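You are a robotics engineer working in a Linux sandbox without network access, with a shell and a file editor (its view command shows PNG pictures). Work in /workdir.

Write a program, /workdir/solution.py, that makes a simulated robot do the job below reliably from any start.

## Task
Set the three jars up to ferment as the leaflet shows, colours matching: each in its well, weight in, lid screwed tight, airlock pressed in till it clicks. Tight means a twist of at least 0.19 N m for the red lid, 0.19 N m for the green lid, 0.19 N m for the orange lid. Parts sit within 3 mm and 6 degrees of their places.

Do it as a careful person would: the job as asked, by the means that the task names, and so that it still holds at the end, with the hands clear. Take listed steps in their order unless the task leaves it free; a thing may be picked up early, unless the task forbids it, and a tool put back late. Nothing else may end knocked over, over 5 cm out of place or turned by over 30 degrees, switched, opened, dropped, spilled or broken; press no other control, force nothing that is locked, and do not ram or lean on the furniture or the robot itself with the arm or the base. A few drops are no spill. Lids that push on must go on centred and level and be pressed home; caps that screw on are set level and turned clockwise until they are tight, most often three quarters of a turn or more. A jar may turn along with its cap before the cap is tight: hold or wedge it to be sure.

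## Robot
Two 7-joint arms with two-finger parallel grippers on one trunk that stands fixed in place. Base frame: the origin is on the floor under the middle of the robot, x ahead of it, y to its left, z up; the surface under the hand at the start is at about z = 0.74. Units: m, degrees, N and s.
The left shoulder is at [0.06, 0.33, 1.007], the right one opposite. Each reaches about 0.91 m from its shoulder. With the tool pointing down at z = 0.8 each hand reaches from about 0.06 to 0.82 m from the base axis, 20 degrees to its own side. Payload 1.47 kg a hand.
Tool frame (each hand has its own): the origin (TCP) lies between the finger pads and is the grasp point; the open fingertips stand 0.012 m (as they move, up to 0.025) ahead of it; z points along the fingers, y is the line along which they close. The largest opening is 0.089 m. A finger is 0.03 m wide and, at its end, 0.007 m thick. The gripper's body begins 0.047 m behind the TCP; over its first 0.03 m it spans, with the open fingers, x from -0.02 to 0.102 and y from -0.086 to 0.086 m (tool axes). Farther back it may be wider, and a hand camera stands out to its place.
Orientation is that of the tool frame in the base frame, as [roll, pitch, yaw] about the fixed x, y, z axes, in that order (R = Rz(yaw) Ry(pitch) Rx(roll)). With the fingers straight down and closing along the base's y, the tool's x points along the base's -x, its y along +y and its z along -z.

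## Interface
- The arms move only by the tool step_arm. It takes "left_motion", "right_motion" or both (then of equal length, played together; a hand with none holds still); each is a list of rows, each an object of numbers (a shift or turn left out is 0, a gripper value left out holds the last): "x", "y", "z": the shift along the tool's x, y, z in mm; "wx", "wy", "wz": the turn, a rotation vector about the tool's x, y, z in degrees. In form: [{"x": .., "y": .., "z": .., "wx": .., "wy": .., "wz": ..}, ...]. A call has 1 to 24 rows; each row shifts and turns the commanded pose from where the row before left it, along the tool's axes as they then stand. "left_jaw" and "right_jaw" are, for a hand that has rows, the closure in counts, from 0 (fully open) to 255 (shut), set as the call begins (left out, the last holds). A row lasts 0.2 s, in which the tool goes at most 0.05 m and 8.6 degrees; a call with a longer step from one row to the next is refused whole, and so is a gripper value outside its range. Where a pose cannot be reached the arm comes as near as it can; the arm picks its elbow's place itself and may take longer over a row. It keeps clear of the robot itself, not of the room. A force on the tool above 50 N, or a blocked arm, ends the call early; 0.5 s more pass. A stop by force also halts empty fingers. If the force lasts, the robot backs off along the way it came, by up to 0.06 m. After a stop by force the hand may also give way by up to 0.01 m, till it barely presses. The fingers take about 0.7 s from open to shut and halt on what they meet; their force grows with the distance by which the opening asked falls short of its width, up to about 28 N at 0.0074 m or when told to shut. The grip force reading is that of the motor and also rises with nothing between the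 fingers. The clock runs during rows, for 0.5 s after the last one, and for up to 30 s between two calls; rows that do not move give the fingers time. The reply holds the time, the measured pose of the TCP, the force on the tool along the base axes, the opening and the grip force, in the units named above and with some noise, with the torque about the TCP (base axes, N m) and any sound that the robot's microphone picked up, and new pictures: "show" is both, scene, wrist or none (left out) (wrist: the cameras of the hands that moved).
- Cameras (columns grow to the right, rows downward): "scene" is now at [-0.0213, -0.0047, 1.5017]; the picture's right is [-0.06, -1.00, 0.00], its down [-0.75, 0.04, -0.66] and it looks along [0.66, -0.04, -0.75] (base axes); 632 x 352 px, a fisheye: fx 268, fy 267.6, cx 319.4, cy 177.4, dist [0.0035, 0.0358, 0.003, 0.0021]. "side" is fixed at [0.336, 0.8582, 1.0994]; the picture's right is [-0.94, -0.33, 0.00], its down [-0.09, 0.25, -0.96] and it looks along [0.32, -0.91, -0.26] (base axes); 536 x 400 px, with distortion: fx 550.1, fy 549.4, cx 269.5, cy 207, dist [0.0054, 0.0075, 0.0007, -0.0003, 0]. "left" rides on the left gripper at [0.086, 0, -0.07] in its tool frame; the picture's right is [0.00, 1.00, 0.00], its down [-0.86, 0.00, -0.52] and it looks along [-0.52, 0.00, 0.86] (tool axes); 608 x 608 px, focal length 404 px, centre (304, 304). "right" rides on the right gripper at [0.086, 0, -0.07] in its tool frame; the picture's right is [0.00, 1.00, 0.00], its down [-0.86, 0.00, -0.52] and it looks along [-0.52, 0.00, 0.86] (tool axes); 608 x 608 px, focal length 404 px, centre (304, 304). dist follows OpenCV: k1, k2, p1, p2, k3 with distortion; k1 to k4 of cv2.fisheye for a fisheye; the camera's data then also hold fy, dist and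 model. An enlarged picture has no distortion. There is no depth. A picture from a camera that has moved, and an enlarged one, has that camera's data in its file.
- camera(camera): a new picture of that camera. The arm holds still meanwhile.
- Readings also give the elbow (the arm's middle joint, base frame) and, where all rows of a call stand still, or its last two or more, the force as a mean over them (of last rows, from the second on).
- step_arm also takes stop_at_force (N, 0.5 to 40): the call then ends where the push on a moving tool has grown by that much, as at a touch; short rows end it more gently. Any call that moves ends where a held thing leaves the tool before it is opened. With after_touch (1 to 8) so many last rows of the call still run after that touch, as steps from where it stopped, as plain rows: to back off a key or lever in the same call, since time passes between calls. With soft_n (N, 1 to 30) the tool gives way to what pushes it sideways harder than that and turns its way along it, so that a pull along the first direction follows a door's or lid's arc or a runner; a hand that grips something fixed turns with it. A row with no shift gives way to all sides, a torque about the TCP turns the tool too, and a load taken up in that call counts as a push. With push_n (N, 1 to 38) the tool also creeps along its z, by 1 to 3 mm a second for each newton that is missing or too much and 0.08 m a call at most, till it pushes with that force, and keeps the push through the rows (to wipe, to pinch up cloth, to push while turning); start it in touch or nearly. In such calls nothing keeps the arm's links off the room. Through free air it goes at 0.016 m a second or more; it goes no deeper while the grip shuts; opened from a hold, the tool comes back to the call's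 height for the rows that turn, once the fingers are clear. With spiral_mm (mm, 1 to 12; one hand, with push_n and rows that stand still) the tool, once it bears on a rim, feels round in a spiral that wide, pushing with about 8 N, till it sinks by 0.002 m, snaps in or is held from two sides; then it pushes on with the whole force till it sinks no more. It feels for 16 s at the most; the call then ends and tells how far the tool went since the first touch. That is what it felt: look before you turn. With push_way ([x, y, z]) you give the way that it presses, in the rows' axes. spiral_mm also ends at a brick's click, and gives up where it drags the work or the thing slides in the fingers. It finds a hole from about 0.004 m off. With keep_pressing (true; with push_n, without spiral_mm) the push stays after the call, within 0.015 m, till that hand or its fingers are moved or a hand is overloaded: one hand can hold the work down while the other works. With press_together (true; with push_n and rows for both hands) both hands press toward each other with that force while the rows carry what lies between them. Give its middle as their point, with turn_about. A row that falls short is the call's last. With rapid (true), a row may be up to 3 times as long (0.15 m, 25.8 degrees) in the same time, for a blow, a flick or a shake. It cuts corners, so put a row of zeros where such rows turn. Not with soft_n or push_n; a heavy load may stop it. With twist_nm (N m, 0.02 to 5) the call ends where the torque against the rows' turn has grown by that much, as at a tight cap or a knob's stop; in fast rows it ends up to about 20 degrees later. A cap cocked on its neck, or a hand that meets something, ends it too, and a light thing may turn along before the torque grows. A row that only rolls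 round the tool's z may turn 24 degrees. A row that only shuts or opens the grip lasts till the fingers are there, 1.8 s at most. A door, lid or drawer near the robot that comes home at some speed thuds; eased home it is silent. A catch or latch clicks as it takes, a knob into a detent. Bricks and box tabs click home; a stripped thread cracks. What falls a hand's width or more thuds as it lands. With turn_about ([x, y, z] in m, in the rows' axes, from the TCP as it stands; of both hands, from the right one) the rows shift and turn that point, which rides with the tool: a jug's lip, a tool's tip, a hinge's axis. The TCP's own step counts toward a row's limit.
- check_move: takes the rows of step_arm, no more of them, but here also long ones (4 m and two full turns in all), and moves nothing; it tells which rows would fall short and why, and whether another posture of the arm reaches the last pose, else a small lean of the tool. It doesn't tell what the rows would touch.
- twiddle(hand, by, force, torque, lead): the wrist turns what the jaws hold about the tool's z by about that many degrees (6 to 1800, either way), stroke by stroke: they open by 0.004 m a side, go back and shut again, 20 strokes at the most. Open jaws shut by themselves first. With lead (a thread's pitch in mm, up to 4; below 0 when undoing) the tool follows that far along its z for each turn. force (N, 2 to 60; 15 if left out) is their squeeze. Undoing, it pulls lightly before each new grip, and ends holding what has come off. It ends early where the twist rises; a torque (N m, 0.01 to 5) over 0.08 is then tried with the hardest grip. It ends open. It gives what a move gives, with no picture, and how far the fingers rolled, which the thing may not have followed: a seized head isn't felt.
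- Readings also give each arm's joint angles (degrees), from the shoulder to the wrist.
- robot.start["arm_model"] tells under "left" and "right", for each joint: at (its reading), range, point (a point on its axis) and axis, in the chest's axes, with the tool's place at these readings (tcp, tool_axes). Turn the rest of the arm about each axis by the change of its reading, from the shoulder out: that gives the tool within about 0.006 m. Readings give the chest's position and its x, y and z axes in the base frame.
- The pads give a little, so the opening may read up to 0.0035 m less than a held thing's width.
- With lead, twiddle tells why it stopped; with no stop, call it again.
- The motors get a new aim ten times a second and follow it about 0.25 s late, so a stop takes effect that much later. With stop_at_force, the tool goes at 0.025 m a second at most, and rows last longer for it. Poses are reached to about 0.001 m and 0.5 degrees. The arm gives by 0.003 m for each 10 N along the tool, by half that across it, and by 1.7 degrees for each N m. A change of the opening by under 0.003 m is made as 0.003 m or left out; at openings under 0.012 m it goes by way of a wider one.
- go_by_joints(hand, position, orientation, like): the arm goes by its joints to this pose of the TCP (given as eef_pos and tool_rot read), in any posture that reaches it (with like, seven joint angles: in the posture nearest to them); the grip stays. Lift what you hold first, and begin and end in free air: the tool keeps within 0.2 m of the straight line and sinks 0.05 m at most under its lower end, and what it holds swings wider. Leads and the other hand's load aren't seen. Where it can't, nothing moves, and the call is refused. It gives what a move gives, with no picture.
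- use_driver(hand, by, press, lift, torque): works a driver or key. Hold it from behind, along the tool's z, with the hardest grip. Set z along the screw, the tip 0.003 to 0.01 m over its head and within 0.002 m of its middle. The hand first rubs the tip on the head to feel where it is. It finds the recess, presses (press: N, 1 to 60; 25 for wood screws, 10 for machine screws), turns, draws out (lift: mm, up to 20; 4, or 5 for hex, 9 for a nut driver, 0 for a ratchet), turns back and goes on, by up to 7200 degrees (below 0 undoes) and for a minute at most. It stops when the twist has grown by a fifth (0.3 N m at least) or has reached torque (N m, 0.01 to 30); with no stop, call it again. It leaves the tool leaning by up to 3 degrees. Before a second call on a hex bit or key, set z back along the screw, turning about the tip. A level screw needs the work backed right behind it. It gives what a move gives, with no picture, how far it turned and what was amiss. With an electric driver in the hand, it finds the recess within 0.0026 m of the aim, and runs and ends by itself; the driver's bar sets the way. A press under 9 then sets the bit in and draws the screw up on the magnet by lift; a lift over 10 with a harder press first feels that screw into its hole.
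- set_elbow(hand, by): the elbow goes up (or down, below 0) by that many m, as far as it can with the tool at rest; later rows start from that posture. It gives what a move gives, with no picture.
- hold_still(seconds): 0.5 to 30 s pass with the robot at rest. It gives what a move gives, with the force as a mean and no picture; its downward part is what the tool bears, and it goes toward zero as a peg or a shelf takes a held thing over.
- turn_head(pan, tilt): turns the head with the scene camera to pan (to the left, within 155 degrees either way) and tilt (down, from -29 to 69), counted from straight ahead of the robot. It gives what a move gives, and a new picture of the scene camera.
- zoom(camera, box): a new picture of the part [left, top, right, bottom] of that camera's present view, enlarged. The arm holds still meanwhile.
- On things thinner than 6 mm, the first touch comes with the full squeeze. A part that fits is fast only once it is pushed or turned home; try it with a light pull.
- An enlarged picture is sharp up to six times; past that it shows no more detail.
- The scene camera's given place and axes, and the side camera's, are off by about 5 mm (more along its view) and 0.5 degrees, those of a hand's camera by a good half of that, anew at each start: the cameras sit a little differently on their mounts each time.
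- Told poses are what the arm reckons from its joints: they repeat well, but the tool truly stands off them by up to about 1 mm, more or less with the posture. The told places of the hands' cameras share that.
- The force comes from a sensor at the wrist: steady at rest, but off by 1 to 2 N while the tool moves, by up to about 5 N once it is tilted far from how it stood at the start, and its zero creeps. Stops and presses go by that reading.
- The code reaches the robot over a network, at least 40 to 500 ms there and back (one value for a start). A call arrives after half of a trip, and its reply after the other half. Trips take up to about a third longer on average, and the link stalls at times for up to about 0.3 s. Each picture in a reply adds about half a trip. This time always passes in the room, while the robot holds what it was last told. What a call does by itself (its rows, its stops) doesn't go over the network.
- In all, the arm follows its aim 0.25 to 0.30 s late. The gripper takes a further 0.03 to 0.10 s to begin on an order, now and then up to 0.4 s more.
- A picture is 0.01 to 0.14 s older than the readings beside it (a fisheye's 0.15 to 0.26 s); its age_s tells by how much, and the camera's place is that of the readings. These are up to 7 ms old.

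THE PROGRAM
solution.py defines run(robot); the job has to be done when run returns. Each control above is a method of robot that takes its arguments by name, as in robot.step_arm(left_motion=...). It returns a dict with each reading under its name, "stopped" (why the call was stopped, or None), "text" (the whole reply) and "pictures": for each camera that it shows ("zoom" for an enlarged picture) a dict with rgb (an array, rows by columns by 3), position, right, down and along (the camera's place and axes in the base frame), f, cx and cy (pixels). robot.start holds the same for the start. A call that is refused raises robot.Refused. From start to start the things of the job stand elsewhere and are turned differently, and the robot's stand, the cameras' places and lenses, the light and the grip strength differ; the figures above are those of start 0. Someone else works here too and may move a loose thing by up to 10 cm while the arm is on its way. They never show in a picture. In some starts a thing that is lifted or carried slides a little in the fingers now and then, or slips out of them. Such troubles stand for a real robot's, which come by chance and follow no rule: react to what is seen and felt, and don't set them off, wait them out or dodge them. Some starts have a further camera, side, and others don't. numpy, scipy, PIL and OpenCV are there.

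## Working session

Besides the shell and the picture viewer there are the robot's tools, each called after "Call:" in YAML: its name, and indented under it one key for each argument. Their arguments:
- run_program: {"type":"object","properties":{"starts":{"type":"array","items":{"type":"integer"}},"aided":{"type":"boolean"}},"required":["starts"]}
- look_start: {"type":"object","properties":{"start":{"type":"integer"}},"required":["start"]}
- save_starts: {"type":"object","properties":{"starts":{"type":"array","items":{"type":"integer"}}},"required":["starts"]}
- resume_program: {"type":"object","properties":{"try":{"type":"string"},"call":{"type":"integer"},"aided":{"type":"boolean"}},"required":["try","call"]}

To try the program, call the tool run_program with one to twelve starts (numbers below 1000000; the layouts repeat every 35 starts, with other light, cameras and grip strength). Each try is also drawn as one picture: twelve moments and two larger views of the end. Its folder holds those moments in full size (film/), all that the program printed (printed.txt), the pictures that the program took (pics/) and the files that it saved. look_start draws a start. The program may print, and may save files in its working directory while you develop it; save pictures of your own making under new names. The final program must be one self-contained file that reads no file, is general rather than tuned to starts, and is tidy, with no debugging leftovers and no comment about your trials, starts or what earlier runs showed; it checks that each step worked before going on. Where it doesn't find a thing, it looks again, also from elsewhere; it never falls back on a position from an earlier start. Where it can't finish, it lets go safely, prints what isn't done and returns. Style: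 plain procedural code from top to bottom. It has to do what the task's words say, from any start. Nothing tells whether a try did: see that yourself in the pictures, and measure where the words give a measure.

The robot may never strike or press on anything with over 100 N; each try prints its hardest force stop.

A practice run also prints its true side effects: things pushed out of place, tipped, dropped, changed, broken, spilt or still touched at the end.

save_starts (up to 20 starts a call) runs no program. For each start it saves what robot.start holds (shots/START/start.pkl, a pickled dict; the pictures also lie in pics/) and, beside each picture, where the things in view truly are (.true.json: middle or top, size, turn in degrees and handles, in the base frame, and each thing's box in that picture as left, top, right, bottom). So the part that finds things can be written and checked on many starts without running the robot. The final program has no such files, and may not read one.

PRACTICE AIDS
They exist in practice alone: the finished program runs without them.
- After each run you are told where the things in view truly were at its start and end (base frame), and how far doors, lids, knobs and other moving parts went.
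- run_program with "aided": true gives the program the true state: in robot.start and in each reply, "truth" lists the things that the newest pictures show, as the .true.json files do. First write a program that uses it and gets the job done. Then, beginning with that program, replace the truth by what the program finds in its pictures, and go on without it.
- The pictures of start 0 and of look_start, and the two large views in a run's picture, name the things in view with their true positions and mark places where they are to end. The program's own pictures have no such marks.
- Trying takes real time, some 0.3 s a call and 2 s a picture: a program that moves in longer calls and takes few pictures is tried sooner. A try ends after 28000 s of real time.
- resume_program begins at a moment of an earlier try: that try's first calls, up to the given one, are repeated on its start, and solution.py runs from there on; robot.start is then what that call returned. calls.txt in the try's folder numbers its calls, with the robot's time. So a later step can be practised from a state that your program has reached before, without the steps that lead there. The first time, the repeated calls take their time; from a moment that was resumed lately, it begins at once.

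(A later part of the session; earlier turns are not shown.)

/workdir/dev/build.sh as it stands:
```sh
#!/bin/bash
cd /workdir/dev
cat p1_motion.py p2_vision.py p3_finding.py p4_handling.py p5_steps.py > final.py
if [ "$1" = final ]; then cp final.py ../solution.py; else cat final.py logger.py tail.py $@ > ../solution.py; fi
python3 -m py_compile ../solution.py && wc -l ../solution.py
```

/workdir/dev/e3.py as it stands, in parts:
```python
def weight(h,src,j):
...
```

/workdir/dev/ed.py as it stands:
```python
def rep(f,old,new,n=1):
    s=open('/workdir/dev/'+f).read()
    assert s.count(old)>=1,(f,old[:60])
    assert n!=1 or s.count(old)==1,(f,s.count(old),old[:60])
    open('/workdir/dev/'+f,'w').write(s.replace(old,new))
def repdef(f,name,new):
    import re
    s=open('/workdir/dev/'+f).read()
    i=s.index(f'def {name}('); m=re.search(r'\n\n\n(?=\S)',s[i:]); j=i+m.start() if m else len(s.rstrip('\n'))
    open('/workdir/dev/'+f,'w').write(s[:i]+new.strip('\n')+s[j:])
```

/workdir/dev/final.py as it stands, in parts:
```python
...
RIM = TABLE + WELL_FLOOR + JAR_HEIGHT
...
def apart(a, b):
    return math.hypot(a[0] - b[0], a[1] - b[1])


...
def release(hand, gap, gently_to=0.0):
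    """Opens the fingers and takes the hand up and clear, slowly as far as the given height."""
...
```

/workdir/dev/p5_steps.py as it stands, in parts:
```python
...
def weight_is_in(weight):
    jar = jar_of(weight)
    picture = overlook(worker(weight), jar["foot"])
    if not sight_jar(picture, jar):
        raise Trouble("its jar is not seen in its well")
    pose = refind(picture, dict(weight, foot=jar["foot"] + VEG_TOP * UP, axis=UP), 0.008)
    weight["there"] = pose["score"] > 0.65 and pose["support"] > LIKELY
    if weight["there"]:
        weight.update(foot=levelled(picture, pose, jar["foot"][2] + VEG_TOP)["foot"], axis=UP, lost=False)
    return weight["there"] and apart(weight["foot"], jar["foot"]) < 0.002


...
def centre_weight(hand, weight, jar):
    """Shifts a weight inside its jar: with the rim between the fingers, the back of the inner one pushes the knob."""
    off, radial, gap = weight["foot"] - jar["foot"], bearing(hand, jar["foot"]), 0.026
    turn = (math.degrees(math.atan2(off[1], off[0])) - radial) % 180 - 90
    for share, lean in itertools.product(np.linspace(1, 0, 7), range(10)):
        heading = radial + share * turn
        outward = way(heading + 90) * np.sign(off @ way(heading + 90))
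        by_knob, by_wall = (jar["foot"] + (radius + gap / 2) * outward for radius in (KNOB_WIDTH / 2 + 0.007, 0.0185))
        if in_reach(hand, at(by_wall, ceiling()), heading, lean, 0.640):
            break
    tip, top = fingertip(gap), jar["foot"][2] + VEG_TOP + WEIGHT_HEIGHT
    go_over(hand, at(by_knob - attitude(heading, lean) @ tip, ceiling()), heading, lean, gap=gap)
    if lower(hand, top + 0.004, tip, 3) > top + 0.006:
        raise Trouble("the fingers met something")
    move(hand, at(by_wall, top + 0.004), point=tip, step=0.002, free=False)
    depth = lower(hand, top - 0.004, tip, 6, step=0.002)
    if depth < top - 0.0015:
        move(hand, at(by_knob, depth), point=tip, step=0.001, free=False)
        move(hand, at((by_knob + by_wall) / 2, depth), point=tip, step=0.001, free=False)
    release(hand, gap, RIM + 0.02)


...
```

```bash
cd /workdir; r=$(ls runs | tail -1); echo $r; grep -E "^#|stopped" runs/$r/log.txt | cut -c1-100
```

```text
020_start0
# grip force 27.6
# grip force 0.1
# CHECK first False [-1.   2.9] [ 0.7093 -0.1625  0.748 ]
# CHECK (0, 0) True [0.3 1.5] [ 0.7093 -0.1627  0.748 ]
# CHECK (3, 0) False [2.7 1.5] [ 0.7091 -0.1627  0.748 ]
# CHECK (0, 0) True [-0.5 -0.2] [ 0.7091 -0.1631  0.748 ]
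# CHECK (3, -3) False [ 2.1 -2.9] [ 0.7088 -0.1626  0.748 ]
# CHECK (0, 0) True [-0.5  0.5] [ 0.7091 -0.1626  0.748 ]
# CHECK (0, -3) False [-0.6 -2.7] [ 0.7088 -0.1627  0.748 ]
# CHECK (0, 0) True [0.2 0.2] [ 0.7091 -0.163   0.748 ]
# CHECK (-3, 0) False [-2.7  0.2] [ 0.709  -0.1627  0.748 ]
# CHECK (0, 0) True [0.1 0.2] [ 0.7091 -0.163   0.748 ]
# CHECK (0, 3) False [0.  2.3] [ 0.7092 -0.1628  0.748 ]
# CHECK (0, 0) True [0.1 0.2] [ 0.7091 -0.1628  0.748 ]
# CHECK (3, 3) False [2.6 2.5] [ 0.7089 -0.1626  0.748 ]
# CHECK (0, 0) True [-0.4 -0.6] [ 0.709  -0.1628  0.748 ]
```

```bash
cd /workdir; python3 - <<'E'
import sys; sys.path.insert(0,'/workdir/dev')
from ed import *
rep('p5_steps.py','apart(weight["foot"], jar["foot"]) < 0.002','apart(weight["foot"], jar["foot"]) < (0.0023 if weight.get("shifted") else 0.0016)')
rep('p5_steps.py','''    release(hand, gap, RIM + 0.02)
''','''        weight["shifted"] = True
    release(hand, gap, RIM + 0.02)
''')
E
dev/build.sh
```

```text
1370 ../solution.py
```

Call:
run_program:
  starts: [36,38,39,41,42,43,46,47]
  aided: true

```text
start 36: the program ran to its end; ended at 1096 s after 592 calls; force stops 0; side effects: none; picture: runs/021_start36/film.png
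truly, at the start (base frame, m): jar board middle [0.685, -0.045, 0.754], turned -86.0 degrees; beet jar middle [0.825, 0.263, 0.794], turned -49.0 degrees; glass weight middle [0.472, 0.3, 0.751], turned -110.0 degrees; bean jar middle [0.672, 0.309, 0.794], turned -122.0 degrees; glass weight middle [0.569, 0.276, 0.751], turned -78.0 degrees; carrot jar middle [0.677, 0.208, 0.794], turned -105.0 degrees; glass weight middle [0.574, 0.191, 0.751], turned -98.0 degrees; red lid middle [0.503, -0.345, 0.75], turned -87.0 degrees; red airlock middle [0.709, -0.372, 0.793], turned -83.0 degrees; green lid middle [0.595, -0.371, 0.75], turned -72.0 degrees; green airlock middle [0.717, -0.442, 0.793], turned -83.0 degrees; orange lid middle [0.542, -0.195, 0.75], turned -64.0 degrees; orange airlock middle [0.701, -0.303, 0.793], turned -83.0 degrees; airlock stand middle [0.709, -0.372, 0.754], turned -83.0 degrees; leaflet middle [0.929, -0.209, 0.873], turned -82.0 degrees
truly, at the end (base frame, m): jar board middle [0.686, -0.045, 0.754], turned -86.0 degrees; beet jar middle [0.678, 0.06, 0.802], turned -77.0 degrees; glass weight middle [0.687, -0.046, 0.829], turned -157.0 degrees; bean jar middle [0.686, -0.046, 0.802], turned -162.0 degrees; glass weight middle [0.678, 0.059, 0.829], turned -88.0 degrees; carrot jar middle [0.695, -0.149, 0.802], turned -85.0 degrees; glass weight middle [0.696, -0.148, 0.829], turned -137.0 degrees; red lid middle [0.678, 0.06, 0.854], turned -92.0 degrees; red airlock middle [0.678, 0.06, 0.89], turned 9.0 degrees; green lid middle [0.686, -0.046, 0.854], turned -51.0 degrees; green airlock middle [0.686, -0.046, 0.89], turned -44.0 degrees; orange lid middle [0.695, -0.149, 0.854], turned -106.0 degrees; orange airlock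 middle [0.695, -0.149, 0.89], turned -67.0 degrees; airlock stand middle [0.709, -0.373, 0.754], turned -83.0 degrees
The red weight: it is no longer there.
The red weight: it slipped out of the fingers.
All three jars are set up.
calls 592 t 1095.8 real 1305 cpu 56

start 38: the program ran to its end; ended at 917 s after 543 calls; force stops 0; side effects: none; picture: runs/021_start38/film.png
truly, at the start (base frame, m): jar board middle [0.685, -0.05, 0.754], turned -90.0 degrees; beet jar middle [0.839, 0.248, 0.794], turned -100.0 degrees; glass weight middle [0.497, 0.166, 0.751], turned -97.0 degrees; bean jar middle [0.655, 0.424, 0.794], turned -93.0 degrees; glass weight middle [0.599, 0.244, 0.751], turned -102.0 degrees; carrot jar middle [0.835, 0.058, 0.794], turned -104.0 degrees; glass weight middle [0.496, 0.029, 0.751], turned -118.0 degrees; red lid middle [0.448, -0.417, 0.75], turned -94.0 degrees; red airlock middle [0.734, -0.34, 0.793], turned -96.0 degrees; green lid middle [0.617, -0.342, 0.75], turned -114.0 degrees; green airlock middle [0.726, -0.41, 0.793], turned -96.0 degrees; orange lid middle [0.505, -0.212, 0.75], turned -100.0 degrees; orange airlock middle [0.741, -0.27, 0.793], turned -96.0 degrees; airlock stand middle [0.734, -0.34, 0.754], turned -96.0 degrees; leaflet middle [0.934, -0.321, 0.873], turned -82.0 degrees
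truly, at the end (base frame, m): jar board middle [0.686, -0.05, 0.754], turned -90.0 degrees; beet jar middle [0.685, 0.056, 0.802], turned -134.0 degrees; glass weight middle [0.687, -0.051, 0.829], turned -132.0 degrees; bean jar middle [0.686, -0.05, 0.802], turned -153.0 degrees; glass weight middle [0.685, 0.056, 0.829], turned -121.0 degrees; carrot jar middle [0.685, -0.155, 0.802], turned -133.0 degrees; glass weight middle [0.685, -0.155, 0.829], turned -154.0 degrees; red lid middle [0.685, 0.056, 0.854], turned -99.0 degrees; red airlock middle [0.685, 0.056, 0.89], turned -125.0 degrees; green lid middle [0.686, -0.05, 0.854], turned -114.0 degrees; green airlock middle [0.686, -0.05, 0.89], turned -76.0 degrees; orange lid middle [0.685, -0.155, 0.854], turned -143.0 degrees; orange airlock middle [0.685, -0.155, 0.89], turned -65.0 degrees
All three jars are set up.
calls 543 t 917.3 real 1171 cpu 48

start 39: the program ran to its end; ended at 1055 s after 588 calls; force stops 0; side effects: none; picture: runs/021_start39/film.png
truly, at the start (base frame, m): jar board middle [0.685, -0.05, 0.754], turned -90.0 degrees; beet jar middle [0.807, 0.297, 0.794], turned -118.0 degrees; glass weight middle [0.482, 0.294, 0.751], turned -129.0 degrees; bean jar middle [0.661, 0.299, 0.794], turned -125.0 degrees; glass weight middle [0.572, 0.256, 0.751], turned -92.0 degrees; carrot jar middle [0.708, 0.175, 0.794], turned -99.0 degrees; glass weight middle [0.543, 0.183, 0.751], turned -111.0 degrees; red lid middle [0.605, -0.448, 0.75], turned -66.0 degrees; red airlock middle [0.704, -0.353, 0.793], turned -97.0 degrees; green lid middle [0.569, -0.332, 0.75], turned -86.0 degrees; green airlock middle [0.695, -0.422, 0.793], turned -97.0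 degrees; orange lid middle [0.565, -0.202, 0.75], turned -109.0 degrees; orange airlock middle [0.712, -0.283, 0.793], turned -97.0 degrees
truly, at the end (base frame, m): jar board middle [0.686, -0.049, 0.754], turned -90.0 degrees; beet jar middle [0.686, 0.057, 0.802], turned -145.0 degrees; glass weight middle [0.688, -0.05, 0.829], turned 172.0 degrees; bean jar middle [0.687, -0.049, 0.802], turned -168.0 degrees; glass weight middle [0.686, 0.056, 0.829], turned -104.0 degrees; carrot jar middle [0.685, -0.154, 0.802], turned -107.0 degrees; glass weight middle [0.684, -0.153, 0.829], turned -146.0 degrees; red lid middle [0.686, 0.057, 0.854], turned -63.0 degrees; red airlock middle [0.686, 0.057, 0.89], turned -125.0 degrees; green lid middle [0.687, -0.049, 0.854], turned -141.0 degrees; green airlock middle [0.687, -0.049, 0.89], turned -57.0 degrees; orange lid middle [0.685, -0.154, 0.854], turned -123.0 degrees; orange airlock middle [0.685, -0.154, 0.89], turned -113.0 degrees; airlock stand middle [0.704, -0.353, 0.754], turned -97.0 degrees
The orange lid: its jar is not seen in its well.
The orange airlock: its lid is not seen on the jar.
The orange airlock: its lid is not seen on the jar.
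The orange airlock: its lid is not seen on the jar.
The orange airlock: its lid is not seen on the jar.
All three jars are set up.
calls 588 t 1054.5 real 1241 cpu 51

start 41: the program ran to its end; ended at 871 s after 527 calls; force stops 0; side effects: none; picture: runs/021_start41/film.png
truly, at the start (base frame, m): jar board middle [0.723, -0.047, 0.754], turned -84.0 degrees; beet jar middle [0.816, 0.284, 0.794], turned -49.0 degrees; glass weight middle [0.589, 0.301, 0.751], turned -93.0 degrees; bean jar middle [0.721, 0.389, 0.794], turned -86.0 degrees; glass weight middle [0.492, 0.143, 0.751], turned -96.0 degrees; carrot jar middle [0.662, 0.231, 0.794], turned -96.0 degrees; glass weight middle [0.552, 0.073, 0.751], turned -125.0 degrees; red lid middle [0.445, -0.32, 0.75], turned -122.0 degrees; red airlock middle [0.707, -0.345, 0.793], turned -86.0 degrees; green lid middle [0.601, -0.372, 0.75], turned -77.0 degrees; green airlock middle [0.712, -0.415, 0.793], turned -86.0 degrees; orange lid middle [0.505, -0.135, 0.75], turned -122.0 degrees; orange airlock middle [0.701, -0.276, 0.793], turned -86.0 degrees
truly, at the end (base frame, m): jar board middle [0.724, -0.046, 0.754], turned -84.0 degrees; beet jar middle [0.712, 0.059, 0.802], turned -78.0 degrees; glass weight middle [0.712, 0.06, 0.829], turned -124.0 degrees; bean jar middle [0.723, -0.046, 0.802], turned -124.0 degrees; glass weight middle [0.723, -0.046, 0.829], turned -127.0 degrees; carrot jar middle [0.735, -0.149, 0.802], turned -120.0 degrees; glass weight middle [0.735, -0.149, 0.829], turned -159.0 degrees; red lid middle [0.712, 0.059, 0.854], turned -139.0 degrees; red airlock middle [0.712, 0.059, 0.89], turned 5.0 degrees; green lid middle [0.723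, -0.046, 0.854], turned -69.0 degrees; green airlock middle [0.723, -0.046, 0.89], turned -62.0 degrees; orange lid middle [0.735, -0.149, 0.854], turned 177.0 degrees; orange airlock middle [0.735, -0.149, 0.89], turned -71.0 degrees
All three jars are set up.
calls 527 t 870.8 real 1072 cpu 45

start 42: the program ran to its end; ended at 839 s after 549 calls; force stops 0; side effects: none; picture: runs/021_start42/film.png
truly, at the start (base frame, m): jar board middle [0.685, -0.05, 0.754], turned -90.0 degrees; beet jar middle [0.854, 0.179, 0.794], turned -82.0 degrees; glass weight middle [0.543, 0.327, 0.751], turned -86.0 degrees; bean jar middle [0.789, 0.372, 0.794], turned -88.0 degrees; glass weight middle [0.49, 0.206, 0.751], turned -54.0 degrees; carrot jar middle [0.66, 0.201, 0.794], turned -82.0 degrees; glass weight middle [0.554, 0.015, 0.751], turned -50.0 degrees; red lid middle [0.562, -0.454, 0.75], turned -98.0 degrees; red airlock middle [0.727, -0.398, 0.793], turned -95.0 degrees; green lid middle [0.549, -0.354, 0.75], turned -67.0 degrees; green airlock middle [0.721, -0.468, 0.793], turned -95.0 degrees; orange lid middle [0.51, -0.226, 0.75], turned -111.0 degrees; orange airlock middle [0.734, -0.329, 0.793], turned -95.0 degrees
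truly, at the end (base frame, m): jar board middle [0.685, -0.049, 0.754], turned -90.0 degrees; beet jar middle [0.684, 0.056, 0.802], turned -98.0 degrees; glass weight middle [0.684, 0.055, 0.829], turned -117.0 degrees; bean jar middle [0.685, -0.048, 0.802], turned -125.0 degrees; glass weight middle [0.686, -0.048, 0.829], turned -84.0 degrees; carrot jar middle [0.685, -0.154, 0.802], turned -115.0 degrees; glass weight middle [0.684, -0.153, 0.829], turned -105.0 degrees; red lid middle [0.684, 0.056, 0.854], turned -89.0 degrees; red airlock middle [0.684, 0.056, 0.89], turned -3.0 degrees; green lid middle [0.685, -0.048, 0.854], turned -93.0 degrees; green airlock middle [0.685, -0.048, 0.89], turned -55.0 degrees; orange lid middle [0.685, -0.154, 0.854], turned -161.0 degrees; orange airlock middle [0.685, -0.154, 0.89], turned -79.0 degrees; airlock stand middle [0.727, -0.398, 0.754], turned -95.0 degrees
All three jars are set up.
calls 549 t 839.1 real 1073 cpu 47

start 43: the program ran to its end; ended at 515 s after 297 calls; force stops 0; side effects: none; picture: runs/021_start43/film.png
truly, at the start (base frame, m): jar board middle [0.701, -0.048, 0.754], turned -89.0 degrees; beet jar middle [0.817, 0.167, 0.794], turned -74.0 degrees; glass weight middle [0.467, 0.237, 0.751], turned -91.0 degrees; bean jar middle [0.831, 0.31, 0.794], turned -57.0 degrees; glass weight middle [0.539, 0.262, 0.751], turned -72.0 degrees; carrot jar middle [0.673, 0.223, 0.794], turned -98.0 degrees; glass weight middle [0.589, 0.184, 0.751], turned -58.0 degrees; red lid middle [0.455, -0.345, 0.75], turned -128.0 degrees; red airlock middle [0.694, -0.401, 0.793], turned -100.0 degrees; green lid middle [0.556, -0.377, 0.75], turned -77.0 degrees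; green airlock middle [0.682, -0.47, 0.793], turned -100.0 degrees; orange lid middle [0.597, -0.135, 0.75], turned -118.0 degrees; orange airlock middle [0.707, -0.332, 0.793], turned -100.0 degrees
truly, at the end (base frame, m): jar board middle [0.701, -0.048, 0.754], turned -89.0 degrees; beet jar middle [0.817, 0.167, 0.794], turned -74.0 degrees; glass weight middle [0.467, 0.237, 0.751], turned -91.0 degrees; bean jar middle [0.831, 0.31, 0.794], turned -57.0 degrees; glass weight middle [0.539, 0.262, 0.751], turned -72.0 degrees; carrot jar middle [0.673, 0.223, 0.794], turned -98.0 degrees; glass weight middle [0.589, 0.184, 0.751], turned -58.0 degrees; red lid middle [0.455, -0.345, 0.75], turned -128.0 degrees; red airlock middle [0.694, -0.401, 0.793], turned -100.0 degrees; green lid middle [0.556, -0.377, 0.75], turned -77.0 degrees; green airlock middle [0.682, -0.47, 0.793], turned -100.0 degrees; orange lid middle [0.597, -0.135, 0.75], turned -118.0 degrees; orange airlock middle [0.707, -0.332, 0.793], turned -100.0 degrees; airlock stand middle [0.694, -0.401, 0.754], turned -100.0 degrees
The orange jar: it is nowhere to be seen.
The orange jar: it is nowhere to be seen.
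The orange jar: it is nowhere to be seen.
The orange jar: it is nowhere to be seen.
The orange jar: it is nowhere to be seen.
The orange jar: it is nowhere to be seen.
The orange jar: it is nowhere to be seen.
The orange jar: it is nowhere to be seen.
Stopping: the orange jar could not be placed.
Not done: the orange jar is not in its well; the green jar is not in its well; the red jar is not in its well; the red weight is not in its jar; the green weight is not in its jar; the orange weight is not in its jar; the red lid is not screwed tight; the green lid is not screwed tight; the orange lid is not screwed tight; the red airlock is not pressed in; the green airlock is not pressed in; the orange airlock is not pressed in.
calls 297 t 514.6 real 555 cpu 92

start 46: the program ran to its end; ended at 975 s after 562 calls; force stops 0; side effects: none; picture: runs/021_start46/film.png
truly, at the start (base frame, m): jar board middle [0.685, -0.05, 0.754], turned -90.0 degrees; beet jar middle [0.866, 0.288, 0.794], turned -93.0 degrees; glass weight middle [0.585, 0.315, 0.751], turned -86.0 degrees; bean jar middle [0.745, 0.387, 0.794], turned -82.0 degrees; glass weight middle [0.511, 0.218, 0.751], turned -87.0 degrees; carrot jar middle [0.807, 0.092, 0.794], turned -66.0 degrees; glass weight middle [0.675, 0.227, 0.751], turned -61.0 degrees; red lid middle [0.501, -0.376, 0.75], turned -75.0 degrees; red airlock middle [0.756, -0.375, 0.793], turned -70.0 degrees; green lid middle [0.632, -0.373, 0.75], turned -108.0 degrees; green airlock middle [0.78, -0.441, 0.793], turned -70.0 degrees; orange lid middle [0.529, -0.212, 0.75], turned -78.0 degrees; orange airlock middle [0.732, -0.309, 0.793], turned -70.0 degrees
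truly, at the end (base frame, m): jar board middle [0.686, -0.049, 0.754], turned -90.0 degrees; beet jar middle [0.687, 0.056, 0.802], turned -122.0 degrees; glass weight middle [0.687, 0.055, 0.829], turned -121.0 degrees; bean jar middle [0.687, -0.049, 0.802], turned -118.0 degrees; glass weight middle [0.686, -0.154, 0.829], turned -132.0 degrees; carrot jar middle [0.686, -0.155, 0.802], turned -97.0 degrees; glass weight middle [0.689, -0.048, 0.829], turned -98.0 degrees; red lid middle [0.687, 0.056, 0.854], turned -89.0 degrees; red airlock middle [0.687, 0.056, 0.89], turned 6.0 degrees; green lid middle [0.687, -0.049, 0.854], turned -39.0 degrees; green airlock middle [0.687, -0.049, 0.89], turned -31.0 degrees; orange lid middle [0.686, -0.155, 0.854], turned -134.0 degrees; orange airlock middle [0.686, -0.155, 0.89], turned -54.0 degrees
The red weight: it slipped out of the fingers.
All three jars are set up.
calls 562 t 975.4 real 1181 cpu 52

start 47: the program ran to its end; ended at 360 s after 182 calls; force stops 0; side effects: none; picture: runs/021_start47/film.png
truly, at the start (base frame, m): jar board middle [0.685, -0.05, 0.754], turned -90.0 degrees; beet jar middle [0.876, 0.27, 0.794], turned -47.0 degrees; glass weight middle [0.675, 0.242, 0.751], turned -74.0 degrees; bean jar middle [0.637, 0.409, 0.794], turned -114.0 degrees; glass weight middle [0.501, 0.239, 0.751], turned -85.0 degrees; carrot jar middle [0.827, 0.108, 0.794], turned -68.0 degrees; glass weight middle [0.503, 0.097, 0.751], turned -80.0 degrees; red lid middle [0.645, -0.493, 0.75], turned -92.0 degrees; red airlock middle [0.74, -0.364, 0.793], turned -80.0 degrees; green lid middle [0.607, -0.379, 0.75], turned -53.0 degrees; green airlock middle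 [0.752, -0.433, 0.793], turned -80.0 degrees; orange lid middle [0.521, -0.201, 0.75], turned -65.0 degrees; orange airlock middle [0.728, -0.295, 0.793], turned -80.0 degrees; airlock stand middle [0.74, -0.364, 0.754], turned -80.0 degrees; leaflet middle [0.908, -0.243, 0.873], turned -93.0 degrees
truly, at the end (base frame, m): jar board middle [0.685, -0.05, 0.754], turned -90.0 degrees; beet jar middle [0.685, 0.055, 0.802], turned -70.0 degrees; glass weight middle [0.62, 0.26, 0.751], turned -42.0 degrees; bean jar middle [0.684, -0.05, 0.802], turned -160.0 degrees; glass weight middle [0.501, 0.239, 0.751], turned -85.0 degrees; carrot jar middle [0.684, -0.155, 0.802], turned -91.0 degrees; glass weight middle [0.503, 0.097, 0.751], turned -80.0 degrees; red lid middle [0.645, -0.493, 0.75], turned -92.0 degrees; red airlock middle [0.74, -0.364, 0.793], turned -80.0 degrees; green lid middle [0.607, -0.379, 0.75], turned -53.0 degrees; green airlock middle [0.752, -0.433, 0.793], turned -80.0 degrees; orange lid middle [0.521, -0.201, 0.75], turned -65.0 degrees; orange airlock middle [0.728, -0.295, 0.793], turned -80.0 degrees
The red weight: it slipped out of the fingers.
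The red weight: the left arm did not get through: out of reach.
The red weight: the left arm did not get through: out of reach.
It could not be put on a free spot: the left arm did not get through: out of reach.
Stopping: the left arm did not get through: out of reach.
Not done: the red weight is not in its jar; the green weight is not in its jar; the orange weight is not in its jar; the red lid is not screwed tight; the green lid is not screwed tight; the orange lid is not screwed tight; the red airlock is not pressed in; the green airlock is not pressed in; the orange airlock is not pressed in.
calls 182 t 360.0 real 375 cpu 32
```

```bash
cd /workdir; ls; ls dev; ls runs 2>/dev/null | tail; wc -l dev/p*.py
```

```text
__pycache__
dev
log.txt
pics
runs
shots
solution.py
start0
adopt.py
base.py
build.sh
cal.pkl
col2.py
colors.py
data.py
dims.py
e1.py
e10.py
e11.py
e12.py
e2.py
e3.py
e4.py
e5.py
e6.py
e7.py
e8.py
e9.py
ed.py
feel.py
feel2.py
final.py
h.sh
kin.py
lay.py
logger.py
m.png
mont.py
off.py
off2.py
p1_motion.py
p2_vision.py
p3_finding.py
p4_handling.py
p5_steps.py
pic.py
prof.py
short.py
slides.py
stats.py
t.py
t1.py
t10.py
t11.py
t12.py
t13.py
t14.py
t15.py
t16.py
t17.py
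t18.py
t19.py
t2.py
t3.py
t4.py
t5.py
t6.py
t7.py
t8.py
t9.py
tail.py
v0.py
v1.py
wdrift.py
woff.py
wrel.py
wrel2.py
019_start0
020_start0
021_start36
021_start38
021_start39
021_start41
021_start42
021_start43
021_start46
021_start47
  232 dev/p1_motion.py
  306 dev/p2_vision.py
  203 dev/p3_finding.py
  287 dev/p4_handling.py
  255 dev/p5_steps.py
   22 dev/pic.py
   36 dev/prof.py
 1341 total
```

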